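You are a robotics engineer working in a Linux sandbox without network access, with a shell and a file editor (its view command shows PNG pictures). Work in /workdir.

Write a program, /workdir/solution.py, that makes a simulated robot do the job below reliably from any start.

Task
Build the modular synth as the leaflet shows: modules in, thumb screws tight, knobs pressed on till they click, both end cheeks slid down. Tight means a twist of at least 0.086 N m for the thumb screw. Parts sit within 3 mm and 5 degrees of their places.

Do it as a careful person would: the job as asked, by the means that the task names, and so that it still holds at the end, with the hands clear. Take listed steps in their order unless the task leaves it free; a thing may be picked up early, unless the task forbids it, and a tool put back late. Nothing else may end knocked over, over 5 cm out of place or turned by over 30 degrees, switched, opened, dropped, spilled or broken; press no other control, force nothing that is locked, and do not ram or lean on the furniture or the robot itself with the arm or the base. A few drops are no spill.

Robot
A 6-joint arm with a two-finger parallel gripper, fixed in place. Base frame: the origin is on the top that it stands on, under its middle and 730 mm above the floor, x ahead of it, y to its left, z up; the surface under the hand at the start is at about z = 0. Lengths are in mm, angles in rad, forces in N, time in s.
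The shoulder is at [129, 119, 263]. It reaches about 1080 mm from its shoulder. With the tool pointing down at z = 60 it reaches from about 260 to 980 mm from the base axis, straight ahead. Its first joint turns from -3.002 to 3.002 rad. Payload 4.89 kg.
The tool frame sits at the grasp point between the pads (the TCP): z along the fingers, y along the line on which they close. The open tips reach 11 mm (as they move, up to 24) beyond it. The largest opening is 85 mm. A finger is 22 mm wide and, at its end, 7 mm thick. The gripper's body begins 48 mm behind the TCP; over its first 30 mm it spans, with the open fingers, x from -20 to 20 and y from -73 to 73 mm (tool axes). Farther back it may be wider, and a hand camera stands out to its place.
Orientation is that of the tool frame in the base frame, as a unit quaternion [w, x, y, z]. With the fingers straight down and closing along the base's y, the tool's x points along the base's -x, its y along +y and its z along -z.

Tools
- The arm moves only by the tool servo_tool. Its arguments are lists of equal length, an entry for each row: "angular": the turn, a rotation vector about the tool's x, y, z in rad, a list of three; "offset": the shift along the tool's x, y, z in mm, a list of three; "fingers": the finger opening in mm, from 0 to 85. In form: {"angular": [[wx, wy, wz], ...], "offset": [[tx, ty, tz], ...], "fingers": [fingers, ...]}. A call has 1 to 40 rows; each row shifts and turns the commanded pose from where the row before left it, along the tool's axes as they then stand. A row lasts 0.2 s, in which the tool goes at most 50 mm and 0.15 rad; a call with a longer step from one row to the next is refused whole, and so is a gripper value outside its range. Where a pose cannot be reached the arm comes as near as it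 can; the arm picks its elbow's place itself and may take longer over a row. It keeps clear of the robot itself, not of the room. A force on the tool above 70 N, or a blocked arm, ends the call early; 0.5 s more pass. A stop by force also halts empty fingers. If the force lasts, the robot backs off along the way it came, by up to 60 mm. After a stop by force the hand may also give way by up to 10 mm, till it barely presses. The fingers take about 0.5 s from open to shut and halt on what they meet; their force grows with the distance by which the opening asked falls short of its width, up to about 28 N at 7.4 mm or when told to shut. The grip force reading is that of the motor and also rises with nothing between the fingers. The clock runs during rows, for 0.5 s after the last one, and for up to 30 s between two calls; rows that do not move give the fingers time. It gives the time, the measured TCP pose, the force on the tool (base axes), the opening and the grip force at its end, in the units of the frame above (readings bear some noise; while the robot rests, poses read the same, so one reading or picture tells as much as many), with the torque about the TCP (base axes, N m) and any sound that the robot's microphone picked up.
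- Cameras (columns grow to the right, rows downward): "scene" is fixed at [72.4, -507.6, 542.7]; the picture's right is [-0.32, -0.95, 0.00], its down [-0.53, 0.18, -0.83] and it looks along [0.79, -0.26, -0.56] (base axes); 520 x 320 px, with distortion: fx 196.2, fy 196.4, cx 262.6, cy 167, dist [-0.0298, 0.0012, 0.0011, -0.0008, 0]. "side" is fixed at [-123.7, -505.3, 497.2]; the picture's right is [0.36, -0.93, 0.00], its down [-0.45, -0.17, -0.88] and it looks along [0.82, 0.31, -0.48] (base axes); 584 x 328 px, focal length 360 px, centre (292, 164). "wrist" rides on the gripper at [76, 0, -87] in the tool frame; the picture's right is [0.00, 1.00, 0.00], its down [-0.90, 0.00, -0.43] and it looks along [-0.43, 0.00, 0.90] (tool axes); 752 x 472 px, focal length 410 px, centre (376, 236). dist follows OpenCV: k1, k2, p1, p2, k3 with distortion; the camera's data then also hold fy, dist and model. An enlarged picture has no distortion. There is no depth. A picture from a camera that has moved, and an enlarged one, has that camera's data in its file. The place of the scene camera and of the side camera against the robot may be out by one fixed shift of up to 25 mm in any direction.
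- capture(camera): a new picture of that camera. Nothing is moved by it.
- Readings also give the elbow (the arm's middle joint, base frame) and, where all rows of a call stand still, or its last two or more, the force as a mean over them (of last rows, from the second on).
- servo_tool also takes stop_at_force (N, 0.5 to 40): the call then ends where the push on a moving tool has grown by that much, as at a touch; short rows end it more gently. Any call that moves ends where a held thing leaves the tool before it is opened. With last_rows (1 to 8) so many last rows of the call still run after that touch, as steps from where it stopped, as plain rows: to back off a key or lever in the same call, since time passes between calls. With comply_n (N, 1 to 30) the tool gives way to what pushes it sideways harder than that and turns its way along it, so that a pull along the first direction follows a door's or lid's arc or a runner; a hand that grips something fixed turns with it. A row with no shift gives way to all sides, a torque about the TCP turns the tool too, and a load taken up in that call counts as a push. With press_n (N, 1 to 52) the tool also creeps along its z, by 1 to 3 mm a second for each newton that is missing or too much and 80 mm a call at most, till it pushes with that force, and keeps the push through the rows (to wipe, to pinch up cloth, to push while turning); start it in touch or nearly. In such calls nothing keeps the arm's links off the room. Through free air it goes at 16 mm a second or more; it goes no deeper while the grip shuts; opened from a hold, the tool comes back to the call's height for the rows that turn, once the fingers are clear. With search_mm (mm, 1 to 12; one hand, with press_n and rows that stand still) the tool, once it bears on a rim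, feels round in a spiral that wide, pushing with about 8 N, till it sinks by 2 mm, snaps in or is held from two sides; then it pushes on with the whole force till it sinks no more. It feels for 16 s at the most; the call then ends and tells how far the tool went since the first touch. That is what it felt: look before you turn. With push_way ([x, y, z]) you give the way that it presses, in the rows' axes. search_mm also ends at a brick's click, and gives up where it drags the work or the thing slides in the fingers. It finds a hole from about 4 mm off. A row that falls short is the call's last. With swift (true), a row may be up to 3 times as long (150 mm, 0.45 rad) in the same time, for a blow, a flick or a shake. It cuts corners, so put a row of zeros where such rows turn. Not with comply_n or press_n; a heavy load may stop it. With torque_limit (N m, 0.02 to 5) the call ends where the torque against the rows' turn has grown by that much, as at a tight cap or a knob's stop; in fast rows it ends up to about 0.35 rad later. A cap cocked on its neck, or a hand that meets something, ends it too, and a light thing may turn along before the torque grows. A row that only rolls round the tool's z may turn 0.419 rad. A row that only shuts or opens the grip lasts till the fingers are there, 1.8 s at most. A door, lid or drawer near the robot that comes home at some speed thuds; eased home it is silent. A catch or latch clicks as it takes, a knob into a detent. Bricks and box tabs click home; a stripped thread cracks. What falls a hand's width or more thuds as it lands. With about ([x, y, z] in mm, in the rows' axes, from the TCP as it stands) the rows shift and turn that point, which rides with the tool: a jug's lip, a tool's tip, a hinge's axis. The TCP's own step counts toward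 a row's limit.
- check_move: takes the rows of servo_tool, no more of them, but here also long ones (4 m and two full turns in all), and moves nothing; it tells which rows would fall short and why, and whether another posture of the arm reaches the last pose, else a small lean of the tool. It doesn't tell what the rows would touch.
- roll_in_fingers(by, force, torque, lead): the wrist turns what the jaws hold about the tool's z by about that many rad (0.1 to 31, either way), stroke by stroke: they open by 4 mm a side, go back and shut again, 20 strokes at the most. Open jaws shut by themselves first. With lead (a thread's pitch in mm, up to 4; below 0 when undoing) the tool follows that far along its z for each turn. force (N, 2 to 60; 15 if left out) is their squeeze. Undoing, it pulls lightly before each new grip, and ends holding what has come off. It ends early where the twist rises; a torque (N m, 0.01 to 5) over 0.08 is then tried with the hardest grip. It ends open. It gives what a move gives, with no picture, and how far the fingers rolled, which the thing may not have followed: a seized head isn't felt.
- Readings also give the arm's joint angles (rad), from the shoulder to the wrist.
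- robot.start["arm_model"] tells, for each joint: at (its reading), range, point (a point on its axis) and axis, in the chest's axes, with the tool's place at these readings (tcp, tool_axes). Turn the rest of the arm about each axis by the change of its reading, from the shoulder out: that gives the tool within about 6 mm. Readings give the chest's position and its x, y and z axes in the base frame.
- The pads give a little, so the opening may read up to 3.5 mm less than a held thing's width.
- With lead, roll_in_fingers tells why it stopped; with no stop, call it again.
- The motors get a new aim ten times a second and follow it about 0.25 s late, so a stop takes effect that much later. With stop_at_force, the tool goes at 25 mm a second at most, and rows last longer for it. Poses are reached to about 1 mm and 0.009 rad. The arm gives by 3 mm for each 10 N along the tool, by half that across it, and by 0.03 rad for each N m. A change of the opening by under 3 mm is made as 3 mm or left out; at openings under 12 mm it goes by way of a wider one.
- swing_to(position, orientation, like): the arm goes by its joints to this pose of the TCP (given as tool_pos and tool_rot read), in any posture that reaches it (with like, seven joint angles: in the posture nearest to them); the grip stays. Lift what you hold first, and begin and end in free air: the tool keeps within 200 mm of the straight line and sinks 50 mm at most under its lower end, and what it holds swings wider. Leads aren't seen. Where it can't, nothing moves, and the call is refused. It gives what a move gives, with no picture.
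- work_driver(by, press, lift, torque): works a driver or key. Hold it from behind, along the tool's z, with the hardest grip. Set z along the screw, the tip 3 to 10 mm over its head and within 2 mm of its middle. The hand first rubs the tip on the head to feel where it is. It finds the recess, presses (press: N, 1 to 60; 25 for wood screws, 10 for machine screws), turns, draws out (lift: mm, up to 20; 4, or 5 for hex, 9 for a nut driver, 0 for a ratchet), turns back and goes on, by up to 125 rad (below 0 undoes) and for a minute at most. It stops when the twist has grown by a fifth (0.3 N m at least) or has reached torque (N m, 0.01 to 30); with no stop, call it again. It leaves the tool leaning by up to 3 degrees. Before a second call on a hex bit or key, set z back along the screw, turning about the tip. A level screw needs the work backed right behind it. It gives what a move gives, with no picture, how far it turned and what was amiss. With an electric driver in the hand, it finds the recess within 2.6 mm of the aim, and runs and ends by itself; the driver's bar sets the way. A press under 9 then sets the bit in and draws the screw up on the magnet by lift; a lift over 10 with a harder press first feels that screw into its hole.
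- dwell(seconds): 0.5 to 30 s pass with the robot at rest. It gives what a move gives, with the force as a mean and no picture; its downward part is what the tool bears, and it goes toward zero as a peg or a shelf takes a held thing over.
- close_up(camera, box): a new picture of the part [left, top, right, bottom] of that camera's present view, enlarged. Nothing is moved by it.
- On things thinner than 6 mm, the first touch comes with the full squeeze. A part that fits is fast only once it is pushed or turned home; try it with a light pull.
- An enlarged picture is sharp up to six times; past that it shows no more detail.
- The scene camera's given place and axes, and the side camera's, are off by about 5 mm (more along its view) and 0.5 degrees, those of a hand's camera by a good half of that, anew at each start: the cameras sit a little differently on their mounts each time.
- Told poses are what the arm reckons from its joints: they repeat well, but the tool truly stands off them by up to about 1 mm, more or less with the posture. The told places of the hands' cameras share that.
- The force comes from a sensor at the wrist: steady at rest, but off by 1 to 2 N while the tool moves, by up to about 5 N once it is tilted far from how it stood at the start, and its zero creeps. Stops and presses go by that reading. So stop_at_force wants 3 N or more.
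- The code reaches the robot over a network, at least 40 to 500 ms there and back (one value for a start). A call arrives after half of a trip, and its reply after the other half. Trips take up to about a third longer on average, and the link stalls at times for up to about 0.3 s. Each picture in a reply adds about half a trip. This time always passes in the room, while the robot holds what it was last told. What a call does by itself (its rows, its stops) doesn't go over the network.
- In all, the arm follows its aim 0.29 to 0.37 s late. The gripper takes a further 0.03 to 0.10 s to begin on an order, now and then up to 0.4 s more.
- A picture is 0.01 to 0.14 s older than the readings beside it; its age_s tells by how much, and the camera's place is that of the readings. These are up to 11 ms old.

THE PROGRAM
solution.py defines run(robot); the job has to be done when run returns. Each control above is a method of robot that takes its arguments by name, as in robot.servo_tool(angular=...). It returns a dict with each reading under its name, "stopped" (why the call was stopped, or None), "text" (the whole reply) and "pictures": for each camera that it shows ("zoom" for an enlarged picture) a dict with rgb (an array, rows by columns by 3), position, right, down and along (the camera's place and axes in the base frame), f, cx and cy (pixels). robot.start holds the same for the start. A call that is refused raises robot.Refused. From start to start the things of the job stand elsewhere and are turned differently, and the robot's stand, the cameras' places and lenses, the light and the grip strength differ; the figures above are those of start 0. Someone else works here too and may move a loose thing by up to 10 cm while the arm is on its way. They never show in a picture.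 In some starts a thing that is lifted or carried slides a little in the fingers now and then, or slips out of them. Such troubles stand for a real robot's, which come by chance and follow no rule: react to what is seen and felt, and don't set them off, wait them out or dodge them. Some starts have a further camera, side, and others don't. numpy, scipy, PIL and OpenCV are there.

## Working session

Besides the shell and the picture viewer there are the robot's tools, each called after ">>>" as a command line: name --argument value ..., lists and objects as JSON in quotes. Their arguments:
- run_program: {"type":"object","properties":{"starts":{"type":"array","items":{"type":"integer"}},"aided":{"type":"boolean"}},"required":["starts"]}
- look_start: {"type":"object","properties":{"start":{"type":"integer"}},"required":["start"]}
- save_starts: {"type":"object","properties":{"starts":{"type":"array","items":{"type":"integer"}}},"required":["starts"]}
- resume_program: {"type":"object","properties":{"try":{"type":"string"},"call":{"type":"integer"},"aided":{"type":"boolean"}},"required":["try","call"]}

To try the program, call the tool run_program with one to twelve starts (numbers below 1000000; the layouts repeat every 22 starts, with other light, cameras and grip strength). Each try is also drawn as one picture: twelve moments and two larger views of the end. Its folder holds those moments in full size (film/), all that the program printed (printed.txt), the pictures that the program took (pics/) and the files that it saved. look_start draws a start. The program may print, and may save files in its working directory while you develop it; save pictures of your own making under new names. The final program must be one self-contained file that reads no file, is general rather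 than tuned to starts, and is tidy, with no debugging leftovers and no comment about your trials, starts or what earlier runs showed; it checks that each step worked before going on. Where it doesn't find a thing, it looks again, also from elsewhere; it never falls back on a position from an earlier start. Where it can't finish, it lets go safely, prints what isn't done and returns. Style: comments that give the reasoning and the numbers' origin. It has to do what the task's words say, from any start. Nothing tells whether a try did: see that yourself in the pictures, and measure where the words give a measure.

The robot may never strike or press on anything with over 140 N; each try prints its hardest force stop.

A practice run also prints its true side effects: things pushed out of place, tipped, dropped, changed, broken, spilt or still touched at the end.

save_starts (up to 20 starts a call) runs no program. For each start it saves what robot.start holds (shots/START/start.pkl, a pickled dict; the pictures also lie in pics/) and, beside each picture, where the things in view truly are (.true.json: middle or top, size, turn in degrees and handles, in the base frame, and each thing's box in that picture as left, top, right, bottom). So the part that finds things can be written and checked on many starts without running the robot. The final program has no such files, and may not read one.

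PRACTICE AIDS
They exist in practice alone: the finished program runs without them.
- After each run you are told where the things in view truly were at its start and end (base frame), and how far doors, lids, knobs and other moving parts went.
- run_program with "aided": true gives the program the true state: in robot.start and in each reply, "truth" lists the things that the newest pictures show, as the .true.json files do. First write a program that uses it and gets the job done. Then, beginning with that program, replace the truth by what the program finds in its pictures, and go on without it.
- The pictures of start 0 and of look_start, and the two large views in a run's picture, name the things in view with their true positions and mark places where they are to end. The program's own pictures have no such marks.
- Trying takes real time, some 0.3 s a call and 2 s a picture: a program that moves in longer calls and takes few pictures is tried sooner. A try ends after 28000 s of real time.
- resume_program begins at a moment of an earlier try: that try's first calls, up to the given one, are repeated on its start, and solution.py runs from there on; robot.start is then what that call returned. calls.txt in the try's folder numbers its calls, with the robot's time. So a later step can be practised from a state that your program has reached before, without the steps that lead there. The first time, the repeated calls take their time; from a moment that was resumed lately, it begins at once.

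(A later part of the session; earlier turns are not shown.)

```bash
cd /workdir && cat src/60_arm.py; sed -n 1,250p src/70_job.py
```

```text
# ------------------------------------------------------------------------------------------------
# The arm: moves, the gripper and the wrist camera
# ------------------------------------------------------------------------------------------------

class Arm:
    def __init__(self, robot):
        self.robot, self.reading, self.lens = robot, robot.start, Lens()
        # Rows count from the commanded pose, which the arm only follows in steps of 1 mm and
        # 0.009 rad. Keeping track of it stops those steps from adding up.
        self.aimed, self.opening = self.tool, min(self.width, 85.0)
        # What the fingers hold, as a thing in the tool frame, and how wide it was when they closed.
        self.held, self.held_width = None, 0.0
        self.heard = []
        first = Picture(robot.start["pictures"]["wrist"], self.lens, self.tool, self.width)
        self.camera_in_tool, self.optics = inverse(self.tool) @ first.told, (first.size, first.focal)

    @property
    def tool(self):
        w, x, y, z = self.reading["tool_rot"]
        return pose(Rotation.from_quat([x, y, z, w]).as_matrix(), self.reading["tool_pos"])

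    @property
    def joints(self):
        return np.delete(self.reading["joint angles"], 2)

    @property
    def width(self):
        return self.reading["gripper_width"]

    @property
    def carried(self):
        return self.held.at(self.tool @ self.held.frame)

    def call(self, name, aimed=None, **arguments):
        try:
            self.reading = getattr(self.robot, name)(**arguments)
        except self.robot.Refused as refusal:
            raise Trouble(f"{name} was refused: {refusal}") from refusal
        arrived = aimed is not None and not self.reading["stopped"] and "out of reach" not in self.reading["text"]
        # The arm stands within half a step of its commanded pose; any more is an error of the tracking.
        ahead = inverse(self.tool) @ aimed if arrived else pose()
        self.aimed = self.tool @ shift(np.clip(ahead[:3, 3], -0.6, 0.6)) @ turn(np.clip(turn_between(pose(), ahead), -0.005, 0.005))
        self.heard += [row for row in self.reading["text"].splitlines() if row.startswith("heard")]
        # Even a module's panel or a screw's shank would keep the fingers 2 mm apart.
        if self.held is not None and self.width < 1.2:
            name, self.held = self.held.name, None
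            raise Lost(f"the {name} left the fingers")
        return self.reading["stopped"]

    def follow(self, poses, touch=None):
        """Go through the poses. With touch, stop where the push grows by that many N and say if it did."""
        poses = [self.aimed, *poses]
        for first in range(0, len(poses) - 1, 40):
            pairs = list(zip(poses[first:first + 40], poses[first + 1:]))
            stopped = self.call(
                "servo_tool", pairs[-1][1], angular=[turn_between(*pair).tolist() for pair in pairs],
                offset=[(inverse(here) @ there)[:3, 3].tolist() for here, there in pairs],
                fingers=[float(self.opening)] * len(pairs), **({"stop_at_force": touch} if touch else {}))
            if stopped and touch:
                return True
            if stopped:
                raise Blocked(f"a move was stopped: {stopped}")
        if distance(self.tool, poses[-1]) > 12:
            self.aimed = self.tool
            raise Blocked("a move fell short")
        return False

    def along(self, *goals, step=20.0, touch=None):
        """Go in straight lines through the goals, by step mm a row."""
        legs = zip([self.aimed, *goals], goals)
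        return self.follow([row for leg in legs for row in straight(*leg, step)] + [goals[-1]], touch)

    def rise(self, height, step=20.0):
        self.along(shift(height * Z) @ self.aimed, step=step)

    def set_fingers(self, opening):
        self.opening = opening
        self.follow([self.aimed] * 3)

    def picture(self, *things, margin=10.0):
        """A new wrist picture: the whole view, or enlarged so that things and a margin round them fill it."""
        if things:
            size, focal = self.optics
            into = inverse(self.tool @ self.camera_in_tool @ self.lens.error)
            local = np.vstack([apply(into @ thing.frame, thing.shape.points) for thing in things])
            depth = np.maximum(local[:, 2:], 30)
            low, high = (np.clip(pick(size / 2 + focal * (local[:, :2] + side * margin) / depth, axis=0), 0, size)
                         for pick, side in ((np.min, -1), (np.max, 1)))
            # Enlarging shows more detail up to six times.
            half = size / 2 * max(((high - low) / size).max(), 1 / 5.5)
            middle = np.clip((low + high) / 2, half, size - half)
            corners = np.rint(np.r_[middle - half, middle + half]).astype(int).tolist()
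            data = self.robot.close_up(camera="wrist", box=corners)["pictures"]["zoom"]
        else:
            data = self.robot.capture(camera="wrist")["pictures"]["wrist"]
        return Picture(data, self.lens, self.tool, self.width, self.held and self.carried)


# ------------------------------------------------------------------------------------------------
# The job
# ------------------------------------------------------------------------------------------------

class Seat:
    """Where a part ends, in the skiff's frame.

    host is the seat of the module that the part goes into, if any. way lists the points (outward, up)
    by which it goes there: at the first it is about to meet what it fits into, and at the last the
    fingers let go.
    """

    def __init__(self, label, name, shape, frame, host, way):
        self.label, self.name, self.shape, self.frame, self.host, self.way = label, name, shape, frame, host, way


def list_seats():
    """The leaflet's steps in their order."""
    panel = RAIL_TOP + PANEL_THICK
    # A module's can has to pass between the rails, beside pins that end 59 mm up.
    modules = [Seat(f"{name} module", name, MODULE, flat(x, 0, 0, MODULE_SEATED), None, [(0, 59 - MODULE_SEATED), (0, 0)])
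               for name, x in zip(MODULES, BAYS)]
    # A tight screw's collar lies on the panel. It stands by itself once its tip is 2 mm into the rail.
    screws = [Seat(f"thumb screw of the {module.name}", "screw", SCREW, flat(x, HOLE_Y, 0, panel - 10), module, [(0, 10), (0, 5.5)])
              for module, x in zip(modules, BAYS)]
    # A knob clicks home just above the nut, 11.5 mm down the shaft.
    knobs = [Seat(f"{row} {name}", name, KNOB, flat(x, y, 0, panel + 3.5), module, [(0, 11.5), (0, 4)])
             for name, module, x in zip(KNOBS, modules, BAYS) for row, y in (("rear", SHAFT_Y), ("front", -SHAFT_Y))]
    # A cheek keeps off the rails' ends until the dovetail's tapered top is in its slot, and ends on the
    # floor plate. The inner finger cannot follow it below the panels.
    cheeks = [Seat(f"{end} cheek", "cheek", CHEEK, flat(side * (RAIL_END + CHEEK_HALF + 0.3), 0, yaw, FLOOR_TOP), None,
                   [(1.5, panel - FLOOR_TOP), (1.5, 40), (0, 35), (0, 9)])
              for end, side, yaw in (("left", -1, np.pi), ("right", 1, 0))]
    return modules + screws + knobs + cheeks


# Camera places (x, y, z, yaw, pitch) for an overview: two rows along the table, above the leaflet's
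# top, and two views across it.
STATIONS = ((250, -130, 480, 0, 0.2), (430, -130, 480, 0, 0.2), (610, -130, 480, 0, 0.2), (790, -100, 410, 0, -0.1),
            (830, -200, 400, -1.3, 0), (750, -400, 410, 0, -0.1), (600, -400, 480, 0, 0.2), (420, -400, 480, 0, 0.2),
            (240, -400, 480, 0, 0.2), (400, -130, 480, -1.8, 0.1))
# Each new overview is shifted and turned (x, y, yaw), so that it sees what was hidden before.
DETOURS = ((0, 0, 0), (-50, 50, -0.3), (25, -25, -0.5), (-20, 20, 0.25))
# Views (yaw, pitch, distance) that differ enough to tell the camera's error from the skiff's place.
SKIFF_VIEWS = ((-2.2, 0.1, 280), (-0.9, -0.45, 300), (-0.2, 0.45, 400), (0.9, 0, 240), (2.2, 0.1, 280))

# Where a part lands beside its hole, the aim is shifted by each of these in turn (mm, in the seat's axes).
PROBES = ((0, 0), (0, 0), (1, 0), (-1, 0), (0, 1), (0, -1), (1.3, 1.3), (-1.3, -1.3), (1.3, -1.3), (-1.3, 1.3))

# A screw's tip feels for the panel this far along the rail from its hole.
BESIDE = 7.0

# Mishaps come singly, so a step that has failed this often will not work.
ATTEMPTS = 12

# The wrist's force reading is off by up to 2 N while it moves, so a touch is twice that.
TOUCH = 4.0
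# The task asks for 0.086 N m; the wrist's reading of it wavers by about 0.02.
TIGHT, PITCH = 0.11, 0.7


class Builder:
    def __init__(self, robot):
        self.arm, self.world = Arm(robot), World(Kinematics(robot.start))
        self.seats, self.finished = list_seats(), []
        self.surveys = 0

    # ---- moving and looking ----

    def travel(self, goal, opening=None):
        arm = self.arm
        if opening is not None and arm.held is None:
            arm.opening = opening
        width = arm.held_width if arm.held else arm.opening
        # Still rows give the fingers time to narrow, and at the end they let the arm, which lags by a
        # third of a second, come to rest before a picture.
        narrowing = [arm.aimed] * 3 if arm.width > width + 10 else []
        try:
            arm.follow(narrowing + self.world.route(arm.aimed, arm.joints, goal, width, arm.held) + [goal])
        except Blocked:
            self.world.barred.append(goal)
            raise

    def pictures_from(self, poses, *things):
        """Pictures from those of the poses that the arm can get to."""
        pictures = []
        for tool in poses:
            if self.world.spare(tool, 85, self.world.things(), self.arm.held) >= 10:
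                self.travel(tool, 85.0)
                pictures.append(self.arm.picture(*things, margin=25))
        if len(pictures) < 3:
            raise Trouble("there are too few places to look from")
        return pictures

    def find_view(self, thing, liking, nearest=250):
        """Go to the free place that shows a thing best, and whose line of sight is liked most."""
        for away in nearest * np.array([1, 1.3, 1.7]):
            views = list(self.world.views(thing, away))
            if views:
                return self.travel(max(views, key=lambda view: view[2] + liking(view[1]))[0], 85.0)
        raise Trouble(f"there is no place to look at the {thing.name} from")

    def look_at(self, thing, liking=lambda sight: 0.0, nearest=250):
        self.find_view(thing, liking, nearest)
        return self.arm.picture(thing, margin=14)

    # ---- finding ----

    def survey(self):
        """Find the room, the skiff and all loose parts anew."""
        arm, world = self.arm, self.world
        x, y, aside = DETOURS[self.surveys % len(DETOURS)]
        self.surveys += 1
        if world.room is None:
            arm.rise(max(380 - arm.tool[2, 3], 0), 40)
        pictures = self.pictures_from(shift(np.add(place, (x, y, 0))) @ downward(yaw + aside, pitch) @ shift(-CAMERA_AT)
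                                      for *place, yaw, pitch in STATIONS)
        if world.skiff is None:
            # Most of the middle of the work space is bare table.
            middle = level(0, 5)[40:85, 25:85]
            arm.lens.table = np.nanmedian([picture.sample(middle, picture.tints) for picture in pictures], axis=(0, 1, 2))
        if world.skiff is None or support(world.assembly, pictures, world.around_assembly()) < SURE:
            self.locate_skiff(pictures)
        survey = Survey(pictures)
        room = Room(survey)
        fixed = [world.skiff, *map(world.seated, world.filled)]
        for thing in fixed:
            survey.strike(thing)
        wanted = world.wanted(self.seats)
        if arm.held:
            wanted.remove(arm.held.name)
        world.strip, world.loose = find_parts(survey, wanted, [room.leaflet, *fixed])
        room.note_clutter(survey)
        world.room = room

    def locate_skiff(self, overview):
        """Find the skiff and which way round it stands, and on first sight calibrate the camera on it."""
        arm, world = self.arm, self.world
        survey = Survey(overview)
        room, shape = Room(survey), skiff_with(world.modules)
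        worth, skiff = find_skiff(survey, shape)
        if worth < FAINT:
            raise Lost("the skiff was not found")
        survey.strike(skiff)
        room.note_clutter(survey)
        first = world.skiff is None
        world.room, world.skiff, world.strip, world.loose = room, Thing("skiff", SKIFF, skiff.frame), None, []
        top = apply(skiff.frame, RAIL_TOP * Z)
        outward = np.arctan2(top[1], top[0] - 60) - 0.25
        pictures = self.pictures_from((aimed_at(top, outward + yaw, pitch, away) for yaw, pitch, away in SKIFF_VIEWS), skiff)
        ends = [fit_resting(end, pictures, [], reach=12) for end in (skiff, turned_round(skiff))]
        if first:
            ends = [calibrate(arm.lens, ends[0], pictures, [])]
            ends.append(turned_round(ends[0]))
        skiff = max(ends, key=lambda end: evidence(end, pictures, []) if world.modules else hole_depth(end, pictures))
        if first:
            skiff = calibrate(arm.lens, skiff, pictures, [])
        if support(skiff, pictures, []) < SURE:
            world.skiff = None if first else world.skiff
            raise Lost("what looked like the skiff is something else")
        world.skiff = world.skiff.at(skiff.frame)

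    def inspect(self, part):
        """Look closely at a loose part: is it there, is it what it seemed, and which way round is it?"""
        world, name = self.world, part.name
        others = world.things(but=part)
        if part.shape is CHEEK:
            # The slot shows in a slanting view of a broad face, and the other face is plain.
            pictures = [self.look_at(part, lambda sight: min(side * sight @ part.frame[:3, 0], 0.6)) for side in (-1, 1)]
        else:
            pictures = [self.look_at(part)]
        worth, seen = 1.0, part
        if part.shape.flanks:
            # A round thing may have rolled a little.
            worth, seen = max((find_small(name, x, y, world.strip, pictures, others)
                               for x, y, _ in (part.bulk, colour_middle(name, part.bulk, pictures[0]))), key=lambda pair: pair[0])
        if seen.shape is KNOB and seen.stage == 1:
            # Only a look along a knob on its side tells which end has the bore.
            pictures = [self.look_at(seen, lambda sight: abs(sight @ seen.frame[:3, 2]))]
        if worth >= SURE and seen.shape is not SCREW:
            worth, seen = either_end(seen, pictures, others)
        if worth < SURE:
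            part.name = "clutter"
            return False
        part.name, part.shape, part.frame = seen.name, seen.shape, seen.frame
        return seen.name == name

    def candidates(self, name):
        """The loose parts that a close look bears out as the kind wanted, the likeliest first.

        There are no more of them than empty seats; any further likeness belongs to something else.
        """
        parts = (part for part in list(self.world.loose) if part.name == name and self.inspect(part))
        return itertools.islice(parts, self.world.wanted(self.seats).count(name))

    # ---- picking up and putting down ----

    def fetch(self, seat):
        """End up holding a part for the seat, in a grasp that can put it there."""
        place = self.world.place_of(seat)
        # At worst another part is moved out of the way, and this one is set down at every stage of RESTS.
        for _ in range(6):
            blocked = []
            for part in self.candidates(seat.name):
                grasp = self.world.direct_grasp(part, place)
                if grasp:
                    return self.take(part, grasp)
                if self.bring_nearer(part):
                    break
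                blocked.append(part)
            else:
                if not any(self.inspect(other) and self.bring_nearer(other) for part in blocked for other in self.world.blockers(part, place)):
                    break
        raise Lost(f"no {seat.name} was found that the hand can get at")

    def bring_nearer(self, part):
        """Move a part to a free place from which it can be taken to its seat. False if there is no way."""
        seat = next((seat for seat in self.seats if seat.name == part.name and seat not in self.world.filled), None)
        plan = seat and self.world.relay(part, self.world.place_of(seat))
        if plan:
            self.take(part, plan[0])
            self.put_down([plan[1]])
        return bool(plan)

    def take(self, part, grasp):
        arm, world = self.arm, self.world
        self.travel(grasp.hover, grasp.opening)
        pictures, others = [arm.picture(part)], world.things(but=part)
        seen = fit_resting(part, pictures, others, reach=4)
        if merit(seen, pictures, others) < FAINT:
            raise Lost(f"the {part.name} is no longer where it was")
        correction = seen.frame @ inverse(part.frame)
        tool, part.frame = correction @ grasp.tool, seen.frame
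        if arm.along(between(correction @ grasp.hover, tool, 0.5), tool, step=5, touch=TOUCH) and distance(arm.tool, tool) > 2.5:
            arm.along(grasp.hover)
            raise Lost(f"the hand met something on its way to the {part.name}")
        arm.set_fingers(0.0)
        # A part that lies askew or has toppled may turn between the pads, and only needs to be held.
        low, high = (7, grasp.width + 9) if grasp.askew or part.stage else (grasp.width - 2.5, grasp.width + 2.5)
        if not low < arm.width < high:
            width = arm.width
            arm.set_fingers(grasp.opening)
            arm.along(grasp.hover)
            raise Lost(f"the fingers closed to {width:.0f} mm on the {part.name}, not to {grasp.width:.0f}")
        world.loose.remove(part)
        arm.held, arm.held_width = grasp.held, min(arm.width, grasp.width)
        arm.along(shift(UNSEAT * Z) @ tool, correction @ grasp.lifted, step=12)
```

```bash
cd /workdir && sed -n 250,520p src/70_job.py; cat dev_tail.py
```

```text
    def measure_held(self, picture):
        arm = self.arm
        worth, seen = fit_held(arm.carried, picture.of_carried(), apply(arm.tool, (tip_depth(arm.held_width) - 6) * Z))
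        if worth < SURE:
            raise Trouble(f"the {seen.name} does not sit in the fingers as it should")
        arm.held = seen.at(inverse(arm.tool) @ seen.frame)

    def let_go(self):
        arm = self.arm
        part, arm.held = arm.carried, None
        arm.set_fingers(arm.held_width + LET_GO)
        arm.rise(70, 12)
        return part

    def put_down(self, places):
        """Set what is held on the table, in the first of the places that the hand can get to."""
        arm, world = self.arm, self.world
        for place in places:
            for tool in world.ways_to(place, arm.held, arm.held_width, world.things())[:1]:
                self.travel(shift(30 * Z) @ tool)
                arm.along(shift(-4 * Z) @ tool, step=2, touch=TOUCH)
                world.loose.insert(0, self.let_go().at(place.frame))
                return
        raise Trouble(f"there is no place to put the {arm.held.name} down")

    # ---- building ----

    def refit(self, seat, picture):
        """Refit the skiff, and the module that a seat belongs to."""
        world = self.world
        others = world.around_assembly()
        seen = fit(world.assembly, [picture], others, [[4, 0, 0, 0, 0, 0], [0, 4, 0, 0, 0, 0], [0, 0, 0, 0, 0, 0.02]],
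                   world.seated(seat).middle, reach=4)
        if support(seen, [picture], others) < SURE:
            raise Lost("the skiff is no longer where it was")
        world.skiff = world.skiff.at(seen.frame)
        if seat.host:
            module = fit_resting(world.seated(seat.host), [picture], world.things(but=seat.host), reach=1.5)
            world.offsets[seat.host] = inverse(world.skiff.frame) @ module.frame @ inverse(seat.host.frame)

    def measure_skiff(self, seat):
        """Measure a seat and what the hand holds in one picture, so that they share its errors."""
        arm = self.arm
        picture = arm.picture(self.world.seated(seat.host or seat), *[arm.carried] if arm.held else [], margin=15)
        if arm.held:
            self.measure_held(picture)
        self.refit(seat, picture)

    def measure_hole(self, seat):
        """Where a screw's hole shows, from where it was thought to be, while the tip rests beside it.

        The camera sees a held screw at a flat slant, at which height and distance cannot be told apart.
        With the tip and the hole in one plane, a picture gives the step between them all the same.
        """
        arm, world = self.arm, self.world
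        picture = arm.picture(arm.carried, margin=12)
        self.measure_held(picture)
        module, tip = world.seated(seat.host), arm.carried.frame[:3, 3]
        sight, above = tip - picture.eye, apply(inverse(module.frame), tip)[2] - PANEL_TOP
        if abs(above) > 3.5:
            raise Trouble(f"the screw's tip met something {above:.0f} mm above the panel")
        guess = module.at(shift(above * sight / sight[2]) @ module.frame)
        seen = fit(guess, [picture], world.things(but=seat.host), [[2, 0, 0, 0, 0, 0], [0, 2, 0, 0, 0, 0]], reach=2)
        return seen.middle - module.middle

    def aim(self, seat, offset, near=None):
        """The tool pose, turned like the present one, that has the held part at an offset from its seat."""
        arm, frame = self.arm, self.world.seated(seat).frame @ shift(offset)
        if seat.shape.flanks:
            frame = frame @ turn(yaw_of(inverse(frame) @ (arm.aimed if near is None else near) @ arm.held.frame) * Z)
        return frame @ inverse(arm.held.frame)

    def lower(self, seat, miss):
        """Try to lower the held part into its seat. If it lands on something else, lift it off again."""
        arm, ((outward, meets), *_, (_, last)) = self.arm, seat.way
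        arm.along(self.aim(seat, (outward, 0, meets + 5)), step=10, touch=2 * TOUCH)
        self.measure_skiff(seat)
        # A part that ends on something is sent 2 mm farther, so that the touch tells when it is there.
        stops = [self.aim(seat, (x + miss[0], miss[1], z)) for x, z in [(outward, meets + 3), *seat.way[:-1], (0, last or -2)]]
        arm.along(stops[0], step=4)
        arm.along(*stops[1:], step=1.5, touch=2.5 * TOUCH)
        self.measure_held(arm.picture(arm.carried))
        height = (inverse(self.world.seated(seat).frame) @ arm.carried.frame)[2, 3]
        if height > last + 2.5:
            arm.rise(meets + 5 - height, 4)
        return height <= last + 2.5

    def thread(self, seat, miss):
        """Try to stand the held screw in its hole. If it lands on the rim, lift it off again."""
        arm, ((_, meets), (_, last)) = self.arm, seat.way
        arm.along(self.aim(seat, (BESIDE, 0, meets + 5)), step=10, touch=2 * TOUCH)
        if not arm.along(self.aim(seat, (BESIDE, 0, meets - 7)), step=1.5, touch=TOUCH):
            raise Trouble("the screw's tip does not find the panel")
        error, panel = shift(self.measure_hole(seat)), arm.carried.frame[2, 3]
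        arm.along(shift(3 * Z) @ arm.aimed, error @ self.aim(seat, (*miss, meets + 3)), step=4)
        arm.along(error @ self.aim(seat, (*miss, last - 1)), step=1.5, touch=1.5 * TOUCH)
        # On the rim of the rail's hole, the tip gets up to 3.2 mm under the panel's top.
        depth = panel - arm.carried.frame[2, 3]
        if depth < 3.9:
            arm.rise(depth + 5, 4)
        return depth >= 3.9

    def insert(self, seat):
        """Bring the held part into its seat and let go."""
        arm, world = self.arm, self.world
        ways = world.ways_to(world.place_of(seat), arm.held, arm.held_width, world.things())
        if not ways:
            raise Trouble(f"the {seat.name} cannot be put in as it is held")
        outward, meets = seat.way[0]
        self.travel(self.aim(seat, (outward, 0, meets + 40), ways[0]))
        self.measure_skiff(seat)
        attempt = self.thread if seat.shape is SCREW else self.lower
        if not any(attempt(seat, miss) for miss in PROBES):
            raise Trouble(f"the {seat.label} does not go in")
        self.let_go()
        world.filled.append(seat)

    def measure_seated(self, seat):
        """How far above its seat a part is. Raises Lost if it is not there."""
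        world = self.world
        self.find_view(world.seated(seat), lambda sight: min(np.hypot(*sight[:2]), 0.7))
        pictures = [self.arm.picture(world.seated(seat.host or seat), margin=25)]
        if seat.host:
            self.refit(seat, pictures[0])
        part, others, rise = world.seated(seat), world.things(but=seat), seat.way[-1][1] / 2
        seen = fit(part.at(shift(rise * Z) @ part.frame), pictures, others,
                   [[0, 0, rise + 3, 0, 0, 0], [0.5, 0, 0, 0, 0, 0], [0, 0.5, 0, 0, 0, 0]], reach=rise + 3)
        if merit(seen, pictures, others) < FAINT:
            world.filled.remove(seat)
            raise Lost(f"the {seat.label} is not in its place")
        return seen.frame[2, 3] - part.frame[2, 3]

    def hand_over(self, point, opening, rise, yaws):
        """Bring the fingertips, pointing down, to rise mm above a point. Returns their pose at the point."""
        world = self.world
        poses = [shift(point) @ downward(yaw, pitch) @ shift(-tip_depth(opening) * Z) for pitch in (0, -0.15, -0.3) for yaw in yaws]
        things = world.things()
        free = [tool for tool in poses if world.spare_along([shift(up * Z) @ tool for up in (3, 15, rise)], opening, things) >= 0]
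        if not free:
            raise Trouble("the hand cannot get at the skiff from above")
        tool = min(free, key=lambda tool: abs(world.kinematics.solve(tool)[5]) + 100 * (1 + tool[2, 2]))
        self.travel(shift(rise * Z) @ tool, opening)
        return tool

    def tighten(self, seat, height):
        """Turn a screw by its head until the twist has risen to TIGHT."""
        arm, world = self.arm, self.world
        # The tips stay 4 mm above the panel when the screw is down.
        grip = apply(world.seated(seat).frame, (0, 0, 14.5 + height))
        tool = self.hand_over(grip, 28.0, 45, yaw_of(world.skiff.frame) + np.arange(8) * np.pi / 4)
        before = world.seated(seat).frame
        self.measure_skiff(seat)
        tool = shift(world.seated(seat).frame[:3, 3] - before[:3, 3]) @ tool
        if arm.along(shift(20 * Z) @ tool, tool, step=4, touch=TOUCH):
            raise Trouble(f"the hand met something on its way to the {seat.label}")
        stopped = None
        for _ in range(6):
            stopped = stopped or arm.call("roll_in_fingers", by=25, force=15, torque=TIGHT, lead=PITCH)
        arm.opening = arm.width
        arm.rise(60, 15)
        if "torque asked" not in (stopped or ""):
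            raise Trouble(f"the {seat.label} did not come tight: {stopped}")

    def press(self, seat, height, force):
        """Push a part down with the closed fingertips."""
        arm, world = self.arm, self.world
        top = apply(world.seated(seat).frame, (0, 0, seat.shape.high[2]))
        tool = self.hand_over(top + max(height, 0) * Z, 0.0, 30, yaw_of(world.skiff.frame) + np.arange(4) * np.pi / 2)
        arm.along(shift(4 * Z) @ tool, step=8, touch=TOUCH)
        # The arm gives by 0.3 mm for each newton.
        arm.along(shift(-(max(height, 0) + 0.3 * force + 4) * Z) @ tool, step=1.5, touch=force)
        arm.along(shift(40 * Z) @ tool, step=15)

    def finish(self, seat, sounds):
        """Do what a part needs after it is let go, and check that it is home."""
        arm = self.arm
        height = self.measure_seated(seat)
        for force in (22, 28, 34):
            if seat.shape is SCREW:
                self.tighten(seat, height)
            elif seat.shape is KNOB or height > 1.5:
                self.press(seat, height, force)
            else:
                return
            height = self.measure_seated(seat)
            if height < 1.5 and (seat.shape is not KNOB or any("snap" in sound for sound in arm.heard[sounds:])):
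                return
        raise Trouble(f"the {seat.label} is not home: it stands {height:.1f} mm high")

    def withdraw(self):
        """Back off upward from wherever a step broke off. No plan is needed for the way just come."""
        arm = self.arm
        with contextlib.suppress(Trouble):
            arm.along(shift(np.clip(200 - arm.tool[2, 3], 0, 70) * Z) @ arm.aimed, step=5, touch=3 * TOUCH)

    def unburden(self, seat):
        """Set down what is held, if possible so that it can be taken straight to its seat again."""
        part, world = self.arm.carried, self.world
        stopovers = world.stopovers(part.shape, RESTS[part.shape][0][0], world.free_spots(None))
        good = (stopover for stopover in stopovers if world.leads_on(part, world.place_of(seat), stopover))
        self.put_down(itertools.chain(good, world.last_resorts(part)))

    def build(self, seat):
        """One step of the leaflet. After a mishap, everything is looked for anew."""
        arm, world, sounds, trouble = self.arm, self.world, len(self.arm.heard), None
        for _ in range(ATTEMPTS):
            try:
                if trouble or world.skiff is None:
                    self.survey()
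                # A fresh grasp is the cure for a part that sits badly in the fingers.
                if arm.held and not isinstance(trouble, Lost):
                    self.unburden(seat)
                if seat not in world.filled:
                    if arm.held is None:
                        self.fetch(seat)
                    sounds = len(arm.heard)
                    self.insert(seat)
                self.finish(seat, sounds)
                self.finished.append(seat)
                return
            except Trouble as latest:
                trouble = latest
                print(f"{seat.label}: {trouble}")
                self.withdraw()
        raise Trouble(f"giving up on the {seat.label}")

    def review(self):
        """Look over the whole synth, and name each seat whose part does not show in it."""
        world = self.world
        across = world.skiff.frame[:3, 1]
        pictures = [self.look_at(world.assembly, lambda sight: min(side * sight @ across, 0.3), 330) for side in (-1, 1)]
        for seat in self.seats:
            part, others = world.seated(seat), world.things(but=seat)
            if max(support(fit_resting(part, [picture], others, 2), [picture], others) for picture in pictures) < SURE:
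                yield seat

    def work(self):
        for seat in self.seats:
            self.build(seat)
        for seat in self.review():
            self.finished.remove(seat)
            self.build(seat)

    def leave(self):
        """End with empty hands, clear of the work."""
        if self.arm.held:
            self.put_down(self.world.last_resorts(self.arm.carried))
        self.travel(HUB, 85.0)


def run(robot):
    builder = Builder(robot)
    for stage in (builder.work, builder.leave):
        try:
            stage()
        except Trouble as trouble:
            print(trouble)
    left = [seat.label for seat in builder.seats if seat not in builder.finished]
    print("Not done: " + ", ".join(left) if left else "The synth is built.")


# ======================= DEV HARNESS (not in the final program) =======================
import pickle, io, base64, time, traceback, zlib
np.set_printoptions(precision=1, suppress=True, linewidth=200)
_SH = dict(SKIFF=SKIFF, MODULE=MODULE, CHEEK=CHEEK, SCREW=SCREW, KNOB=KNOB, STRIP=STRIP, LEAFLET=LEAFLET, **{f'sk{i}': skiff_with(i) for i in range(5)})
_D = dict(calls=0, pics=0, depth=0, t=0., events=[], truth=None, b=None)
_F = open('log.txt', 'w')
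def _log(*a): print(f"{_D['calls']:4d} p{_D['pics']:<3d} {_D['t']:6.0f} " + ' ' * _D['depth'], *a, file=_F, flush=True)
def _enc(o):
    b = _D['b']
    if isinstance(o, Thing): return ('T', o.name, next((k for k, v in _SH.items() if v is o.shape), None), o.frame)
    if isinstance(o, Seat): return ('S', b.seats.index(o))
    if isinstance(o, Picture): return ('P', o.index, o.tool, o.opening_, [_enc(t) for t in o.blinds[1:]])
    if isinstance(o, (list, tuple)): return [_enc(x) for x in o]
    return o
def _dec(o, b):
    if isinstance(o, tuple) and o[0] == 'T': return Thing(o[1], _SH.get(o[2], SKIFF), o[3])
    if isinstance(o, tuple) and o[0] == 'S': return b.seats[o[1]]
    if isinstance(o, list): return [_dec(x, b) for x in o]
    return o
def _snap(b):
    w = b.world
    return dict(lens=dict(b.arm.lens.__dict__), held=_enc(b.arm.held), held_width=b.arm.held_width, opening=b.arm.opening, surveys=b.surveys, finished=_enc(b.finished), cam=b.arm.camera_in_tool, focal=b.arm.optics,
                room=w.room and {k: _enc(v) for k, v in w.room.__dict__.items()}, offsets=[(_enc(k), v) for k, v in w.offsets.items()], kin=dict(w.kinematics.__dict__),
                world={k: _enc(getattr(w, k)) for k in ('skiff', 'strip', 'loose', 'filled')})
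def _restore(b, s):
    w = b.world; b.arm.lens.__dict__.update(s['lens']); b.arm.held = _dec(s['held'], b); b.arm.held_width = s['held_width']; b.arm.opening = s['opening']; b.surveys = s['surveys']; b.finished = _dec(s['finished'], b)
    b.arm.camera_in_tool = s['cam']; b.arm.optics = s['focal']; w.kinematics.__dict__.update(s['kin'])
    if s['room']: w.room = Room.__new__(Room); w.room.__dict__.update({k: _dec(v, b) for k, v in s['room'].items()})
    for k, v in s['offsets']: w.offsets[_dec(k, b)] = v
    for k, v in s['world'].items(): setattr(w, k, _dec(v, b))
def _say(o):
    if isinstance(o, Thing):
        f = o.frame; return f"<{o.name} {o.middle} yaw {yaw_of(f) / DEG:.1f} z{np.round(f[:3, 2], 2).tolist()}>" if abs(f[2, 2]) < .9999 else f"<{o.name} {o.middle} yaw {yaw_of(f) / DEG:.1f}>"
    if isinstance(o, Seat): return o.label
    if isinstance(o, tuple) and len(o) == 2: return str(o)
    if isinstance(o, Grasp): return f"grasp(tilt {np.arccos(min(1, -o.tool[2, 2])) / DEG:.0f} w{o.width} o{o.opening} askew {o.askew})"
    if isinstance(o, (float, np.floating)): return f"{o:.2f}"
    if isinstance(o, (bool, int, str)) or o is None: return str(o)
    return '.'
_TR = {}; _REAL = collections.Counter()
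def _odd(T):
    for t in T or []:
        k = (t['name'], tuple(np.round(np.array(t['centre']) / 6)))
        tl = t.get('tilt') or 0
        if k not in _TR and (8 < tl if 'screw' not in t['name'] else 8 < tl < 80 or tl > 100): _log('ODD', t['name'], t['centre'], t['yaw'], tl)
        _TR[k] = 1
class _Proxy:
    def __init__(s, r): s._r = r; s.start = r.start; s.Refused = r.Refused
    def __getattr__(s, n):
        def f(**k):
            w0 = time.time(); r = getattr(s._r, n)(**k); _REAL[n] += time.time() - w0; _D['calls'] += 1; _D['t'] = r.get('t', _D['t'])
            if r.get('pictures'): _D['pics'] += 1; _D['truth'] = r.get('truth'); _odd(r.get('truth'))
            else:
                extra = [l for l in r['text'].splitlines() if l.startswith(('heard', 'fingers rolled', 'out of reach'))]
                _log(f"~{n[:5]} n{len(k.get('fingers', []))} f{k.get('stop_at_force', '')} -> {r['tool_pos']} w{r['gripper_width']} F{r['force']}", (r['stopped'] or '')[:70], *extra)
            return r
        return f
_pinit = Picture.__init__
def _pi(s, data, lens, tool, opening, *a): _pinit(s, data, lens, tool, opening, *a); s.index = _D['pics']; s.opening_ = opening
Picture.__init__ = _pi
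def _wrap(cls, name):
    f = getattr(cls, name)
    def g(s, *a, **k):
        if name in ('build', 'insert', 'finish', 'take') and _D['b']:
            open(f"state_{_D['calls']:04d}_{name}.pkl", 'wb').write(zlib.compress(pickle.dumps(_snap(_D['b'])))) if name == 'build' else None
        _log(name, *map(_say, a)); _D['depth'] += 1; t0 = time.process_time()
        try:
            r = f(s, *a, **k)
            if name == 'survey':
                _log('lens', s.arm.lens.error[:3, 3], 'skiff', _say(s.world.skiff), 'far', s.world.room.far, 'leaflet', s.world.room.leaflet.frame[:2, 3]); _log('loose', ' '.join(f"{p.name}{np.round(p.middle[:2]).astype(int).tolist()}{'s%d' % p.stage if p.stage else ''}" for p in s.world.loose))
            if name == 'measure_held': _log('held', s.arm.held.frame[:3, 3], np.round(s.arm.held.frame[:3, 2], 3).tolist(), _say(s.arm.carried), _true(s.arm.carried))
            if name == 'refit': _log('skiff', _say(s.world.skiff), 'seat', _say(s.world.seated(a[0])))
            if name == 'measure_hole': _log('hole', r)
            if name in ('thread', 'lower'): _log('->', r, 'height', f"{(inverse(s.world.seated(a[0]).frame) @ s.arm.carried.frame)[2, 3]:.1f}")
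            if name == 'inspect': _log('->', r, _say(a[0]), _true(a[0]))
            if name == 'measure_seated': _log('->', _say(r), _true(s.world.seated(a[0])))
            return r
        except Trouble as e:
            if not hasattr(e, 'seen'): e.seen = 1; _log('!!!', type(e).__name__, e)
            raise
        finally: _D['depth'] -= 1
    setattr(cls, name, g)
def _true(th):
    T = [t for t in _D['truth'] or [] if th.name in t['name']]
    if not T: return ''
    t = min(T, key=lambda t: np.linalg.norm(np.array(t['centre']) - th.middle)); return f"TRUE {t['centre']} yaw {t['yaw']} tilt {t.get('tilt')}"
for _n in _WRAP:
    if hasattr(Builder, _n): _wrap(Builder, _n)
def _spy(name):
    f = globals()[name]
    def g(thing, pictures, others):
        r = f(thing, pictures, others); who = traceback.extract_stack(limit=2)[0].name
        if hasattr(Builder, who) and 1:
            _log(f"{name} {r:.2f} in {who}"); _D['events'].append((who, name, r, _enc(thing), _enc(pictures), _enc(others), dict(pictures[0].lens.__dict__)))
        return r
    globals()[name] = g
_spy('support'); _spy('merit')
_bo = best_of
def best_of(guesses, pictures, others, *a, **k):
    r = _bo(guesses, pictures, others, *a, **k)
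    if len(pictures) < 4: _log(f"best_of {r[0]:.2f} {r[1].name}"); _D['events'].append(('inspect', 'merit', r[0], _enc(r[1]), _enc(pictures), _enc(others), dict(pictures[0].lens.__dict__)))
    return r
_fh = fit_held
def fit_held(thing, picture, pads):
    r = _fh(thing, picture, pads); _log(f"fit_held {r[0]:.2f} moved {distance(r[1].frame, thing.frame):.1f} {np.linalg.norm(turn_between(r[1].frame, thing.frame)) / DEG:.1f}deg"); _D['events'].append(('held', 'support', r[0], _enc(r[1]), _enc([picture]), [], dict(picture.lens.__dict__))); return r
_ee = either_end
def either_end(part, pictures, others):
    r = _ee(part, pictures, others); _log(f"either_end {r[0]:.2f} {_say(r[1])} stage {r[1].stage}"); _D['events'].append(('either', 'merit', r[0], _enc(r[1]), _enc(pictures), _enc(others), dict(pictures[0].lens.__dict__))); return r
_binit = Builder.__init__
def _bi(s, robot):
    if _STATE:
        st = pickle.loads(zlib.decompress(base64.b64decode(_STATE))); robot.start = dict(robot.start, **pickle.loads(base64.b64decode(_START)))
    _binit(s, robot); _D['b'] = s
    if _STATE: _restore(s, st)
    if _ONLY: s.seats[:] = s.seats[:_ONLY]
Builder.__init__ = _bi
_build = Builder.build
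def _b2(s, seat, *a):
    if _STATE and seat in s.finished and not _D.get('begun'): return
    _D['begun'] = 1
    return _build(s, seat, *a)
Builder.build = _b2
_run = run
def run(robot):
    t0 = time.time()
    try: _run(_Proxy(robot))
    except Exception: _log(traceback.format_exc()); print(traceback.format_exc()[-900:])
    finally:
        pickle.dump(_D['events'], open('events.pkl', 'wb')); print(f"calls {_D['calls']} pics {_D['pics']} t {_D['t']:.0f} real {time.time() - t0:.0f} cpu {time.process_time():.0f} from {time.strftime('%H:%M', time.gmtime(t0))}"); _log({k: round(v) for k, v in _REAL.items()})
```

```bash
cd /workdir && cat src/30_fit.py
```

```text
# ------------------------------------------------------------------------------------------------
# Measuring: a shape's edges are laid on the edges in pictures
# ------------------------------------------------------------------------------------------------

class Lens:
    """What all pictures share: the camera's error on its mount, and the table's colour as it shows."""

    def __init__(self):
        self.error, self.table = np.eye(4), np.zeros(3)


class Picture:
    def __init__(self, data, lens, tool, opening, carried=None):
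        axes = Rotation.from_matrix(np.array([data["right"], data["down"], data["along"]]).T).as_matrix()
        self.told, self.lens, self.tool = pose(axes, data["position"]), lens, tool
        self.focal, self.centre = data["f"], np.array([data["cx"], data["cy"]])
        self.size = np.array(data["rgb"].shape[1::-1])
        # In logarithms, dim light and a colour cast are only offsets. The 10 tames the grain in black.
        self.shades = np.log(cv2.GaussianBlur(data["rgb"].astype(np.float32), (0, 0), 0.7) + 10)
        # What rides with the camera and blocks its view.
        self.blinds = [Thing("fingers", hand_at(round(opening)).fingers, tool)] + [carried] * (carried is not None)

    @property
    def camera(self):
        return self.told @ self.lens.error

    @property
    def eye(self):
        return self.camera[:3, 3]

    def of_carried(self):
        """The same picture, for measuring what the hand carries rather than what lies behind it."""
        picture = copy.copy(self)
        picture.blinds = self.blinds[:1]
        return picture

    def project(self, points):
        local = apply(inverse(self.camera), points)
        return self.centre + self.focal * local[..., :2] / np.maximum(local[..., 2:], 1e-3)

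    def sample(self, points, image=None):
        """The image's values where the points show; NaN outside of it."""
        pixels = self.project(points).astype(np.float32) - 0.5    # OpenCV counts from pixel middles
        image = self.shades if image is None else image
        values = cv2.remap(image, pixels.reshape(len(pixels), -1, 2), None, cv2.INTER_LINEAR,
                           borderMode=cv2.BORDER_CONSTANT, borderValue=(np.nan,) * 4)
        return values.reshape(pixels.shape[:-1] + image.shape[2:])

    def tints(self):
        """Red over green, blue over green, and brightness."""
        mixing = np.array([[1, -1, 0], [0, -1, 1], [1 / 3] * 3], np.float32)
        return cv2.GaussianBlur(self.shades, (0, 0), 0.8) @ mixing.T

    def likeness(self, colour, points=None):
        """From 1 where a pixel, or a point, has the colour to 0 where it is well beyond its spread."""
        tints = self.tints if points is None else self.sample(points, self.tints)
        middle, spread = np.float32(self.lens.table + colour[0]), np.float32(colour[1])
        return 1 / (1 + (((tints - middle) / spread) ** 2).sum(axis=-1) ** 3)

    def silhouette(self, thing, margin):
        """A mask of the pixels that a thing covers, grown by margin pixels."""
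        mask = np.zeros(self.size[::-1], np.uint8)
        for index, half in enumerate(thing.shape.halves):
            points = apply(thing.frame, thing.shape.skin(index, min(half.max() / 2, 20)))
            points = points[(points - self.eye) @ self.camera[:3, 2] > 20]
            if len(points):
                cv2.fillConvexPoly(mask, cv2.convexHull(np.int32(self.project(points))), 1)
        return cv2.dilate(mask, np.ones((2 * margin + 1,) * 2, np.uint8)) > 0

    def shows(self, points, thing, others):
        """Which points on or near a thing are within the picture and not behind anything else."""
        pixels = self.project(points)
        seen = ((pixels > 3) & (pixels < self.size - 3)).all(axis=1)
        for blind in self.blinds:
            seen[seen] = ~blind.hides(self.eye, points[seen], 0.6)
        seen[seen] = in_sight(self.eye, points[seen], thing, others)
        return seen


def in_sight(eye, points, thing, others):
    seen, sight = np.ones(len(points), bool), unit(thing.middle - eye)
    for other in others:
        offset = other.middle - eye
        if offset @ offset - (offset @ sight) ** 2 < (other.shape.radius + thing.shape.radius) ** 2:
            seen[seen] = ~other.hides(eye, points[seen], -0.25)
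    return seen


class Trace:
    """What one picture shows across each visible bit of a thing's edges, within reach mm of them."""

    def __init__(self, thing, picture, others, reach):
        points, along = thing.outline(picture.eye)
        across = np.cross(unit(points - picture.eye), along)
        keep = picture.shows(points, thing, others) & (np.linalg.norm(across, axis=1) > 0.25)
        self.picture, self.points, self.across = picture, points[keep], unit(across[keep])
        pixel = np.linalg.norm(thing.middle - picture.eye) / picture.focal
        # An edge is found to under a pixel; the shapes themselves are true to about 0.15 mm.
        self.noise = max(0.6 * pixel, 0.15)
        step = max(0.7 * pixel, 0.08)
        self.steps = np.arange(-int(reach / step) - 3, int(reach / step) + 4) * step
        self.peaks = self.places = np.zeros((0, len(self.steps)))
        if keep.any():
            lines = self.points[:, None] + self.steps[:, None] * self.across[:, None]
            shades = np.mean([picture.sample(lines + pixel * aside * along[keep, None]) for aside in (-1.5, 0, 1.5)], 0)
            # An edge is judged in logarithms, but placed in plain values: in logarithms, blur would
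            # shift it to its dark side.
            slope, plain = (np.nan_to_num(np.linalg.norm(np.gradient(values, axis=1), axis=2)) * pixel / step
                            for values in (shades, np.exp(shades)))
            before, after = np.roll(plain, 1, axis=1), np.roll(plain, -1, axis=1)
            is_peak = (plain > before) & (plain >= after)
            is_peak[:, [0, 1, -2, -1]] = False
            # Grain and soft shadows stay under 0.02 a pixel; the faintest true edges have about 0.04.
            self.peaks = is_peak * slope ** 4 / (slope ** 4 + 0.035 ** 4) * (1 - 0.3 / (1 + 8 * slope))
            self.places = self.steps + step * (after - before) / np.where(is_peak, 4 * plain - 2 * (before + after), np.inf)

    def score(self, moves, blur):
        """How much edge lies under the samples for each row of moves, which shifts each one across."""
        nearness = np.exp(-0.5 * ((self.steps[:, None] - self.steps) / max(blur, self.noise)) ** 2)
        spread = (self.peaks[:, None] * nearness).max(axis=2)
        index = np.rint((moves - self.steps[0]) / (self.steps[1] - self.steps[0])).astype(int)
        inside = (index >= 0) & (index < len(self.steps))
        return (spread[np.arange(len(spread)), index * inside] * inside).sum(axis=1)

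    def nearest(self, moves, blur):
        """For each sample, shifted across by its move: where the best edge near it is, and its weight."""
        weights = self.peaks * np.exp(-0.5 * ((self.places - moves[:, None]) / blur) ** 2)
        best = np.arange(len(weights)), weights.argmax(axis=1)
        return self.places[best], weights[best]


def twisted(frame, pivot, twist):
    """A pose shifted by twist[:3] and turned about the pivot by twist[3:], in the base's axes."""
    return shift(pivot + twist[:3]) @ turn(twist[3:]) @ shift(-pivot) @ frame


def twists_along(frame, shifts, turns):
    """Six twists: shifts along a frame's axes and turns about them, of the given sizes."""
    return np.kron(np.eye(2), frame[:3, :3].T) * np.r_[shifts, turns][:, None]


def settle(traces, slopes, start):
    """Least squares on the nearest edges, from start. Each unknown is expected within about 1."""
    unknowns = start
    for blur in (3.0, 2.5, 2.0, 1.5, 1.5):
        matrix, vector = np.eye(len(start)), np.zeros(len(start))
        for trace, slope in zip(traces, slopes):
            places, weights = trace.nearest(slope @ unknowns, blur * trace.noise)
            # Neighbouring samples share their errors, so ten of them count as one.
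            weighted = slope.T * weights / trace.noise ** 2 / 10
            matrix, vector = matrix + weighted @ slope, vector + weighted @ places
        unknowns = np.linalg.solve(matrix, vector)
    return unknowns


def borne_out(thing, pictures, others):
    """For each visible bit of a thing's edges, from 0 to 1: how clearly a picture shows it there."""
    traces = [Trace(thing, picture, others, 1.0) for picture in pictures]
    return np.concatenate([trace.nearest(np.zeros(len(trace.points)), 2 * trace.noise)[1] for trace in traces])


def support(thing, pictures, others):
    """About 0.6 to 0.9 where a thing is, under 0.3 where it is not or where little of it is visible."""
    weights = borne_out(thing, pictures, others)
    return weights.sum() / max(len(weights), 30)


def fit(thing, pictures, others, twists, pivot=None, reach=6.0):
    """The thing moved to where its edges match best.

    It may move along each of the twists by up to its length, which shifts edges by about reach.
    The first three are searched on a grid, coarse and then fine, and then all are settled.
    """
    pivot, twists = thing.middle if pivot is None else pivot, np.array(twists)
    searched = min(3, len(twists))
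    grid = np.stack(np.meshgrid(*[np.linspace(-1, 1, 13)] * searched), axis=-1).reshape(-1, searched)
    for scale in (1.0, 0.3, 0.0):
        traces = [Trace(thing, picture, others, max(1.6 * reach * scale, 1.5)) for picture in pictures]
        traces = [trace for trace in traces if len(trace.points)]
        if not traces:
            break
        slopes = [np.c_[trace.across, np.cross(trace.points - pivot, trace.across)] @ twists.T for trace in traces]
        unknowns = np.zeros(len(twists))
        if scale:
            scores = sum(trace.score(scale * grid @ slope[:, :searched].T, scale * reach / 7)
                         for trace, slope in zip(traces, slopes))
            # Among equal matches, the least move wins.
            unknowns[:searched] = scale * grid[np.argmax(scores * (1 - 0.02 * (grid ** 2).sum(axis=1)))]
        if scale < 1:
            unknowns = settle(traces, slopes, unknowns)
        thing = thing.at(twisted(thing.frame, pivot, unknowns @ twists))
    return thing


def fit_resting(thing, pictures, others, reach=6.0):
    """Fit a thing that can only slide and spin on what it rests on."""
    twists = [[reach, 0, 0, 0, 0, 0], [0, reach, 0, 0, 0, 0]]
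    if not thing.shape.flanks or abs(thing.frame[2, 2]) < 0.9:
        twists.append([0, 0, 0, 0, 0, min(reach / thing.shape.radius, 0.35)])
    return fit(thing, pictures, others, twists, reach=reach)


def fit_held(thing, picture, pads):
    """Fit a thing between the pads, which leave it free only to slide and to swing about their middle.

    One view tells depth poorly. So the thing is taken to sit as it did unless a slide fits clearly
    better, and to slide only up or down, as its weight or a touch would move it.
    """
    closing = picture.tool[:3, 1]
    ahead = unit(np.cross(closing, Z))
    x, y, z, *abouts = twists_along(pose(np.c_[ahead, closing, np.cross(ahead, closing)]), (1.2, 1.0, 1.0), (0.006, 0.02, 0.006))

    def rated(guess):
        seen = fit(guess, [picture], [], [x, y, z, *abouts], pads, reach=2)
        return support(seen, [picture], []), seen

    # Each step of swing moves the far end by about 3 mm. A slide of over 7 mm would have dropped it.
    step = np.r_[0, 0, 0, 3 / thing.shape.radius * closing]
    swung = [fit(thing.at(twisted(thing.frame, pads, turns * step)), [picture], [], [x, 7 * z, step, y / 2], pads) for turns in range(-2, 3)]
    stayed, slid = rated(thing), max(map(rated, swung), key=lambda pair: pair[0])
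    return slid if slid[0] > stayed[0] + 0.06 else stayed


def calibrate(lens, skiff, pictures, others):
    """Find the camera's error on its mount from several views of the skiff, which is returned refitted.

    The error is the same in the camera's axes for all views, while the skiff's is the same in the
    base's axes; turning and tilting the hand between the views tells the two apart.
    """
    # Each view alone first: the skiff as it seems to stand there is where its edges are to be sought.
    seeming = [fit(skiff, [picture], others, twists_along(picture.camera, (8, 8, 12), (0.01,) * 3), reach=8)
               for picture in pictures]
    traces = [Trace(view, picture, others, 1.5) for view, picture in zip(seeming, pictures)]
    found = []
    for view, trace in zip(seeming, traces):
        places, weights = trace.nearest(np.zeros(len(trace.points)), 2 * trace.noise)
        into = inverse(trace.picture.camera)
        found.append((apply(inverse(view.frame), trace.points),
                      apply(into, trace.points + places[:, None] * trace.across),
                      trace.across @ into[:3, :3].T, np.sqrt(weights / 10) / trace.noise))
    # The expected sizes: the task gives the camera's, and the table is within a millimetre of z = 0.
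    sizes = np.array([4, 4, 4, 0.005, 0.005, 0.005, 20, 20, 0.5, 0.001, 0.001, 0.1])

    def poses(unknowns):
        values = unknowns * sizes
        return shift(values[:3]) @ turn(values[3:6]), twisted(skiff.frame, skiff.middle, values[6:])

    def misses(unknowns):
        error, frame = poses(unknowns)
        rows = [((apply(inverse(picture.told @ error) @ frame, model) - seen) * across).sum(axis=1) * weight
                for picture, (model, seen, across, weight) in zip(pictures, found)]
        return np.concatenate([*rows, unknowns])

    lens.error, frame = poses(optimize.least_squares(misses, np.zeros(12), loss="soft_l1").x)
    return skiff.at(frame)
```

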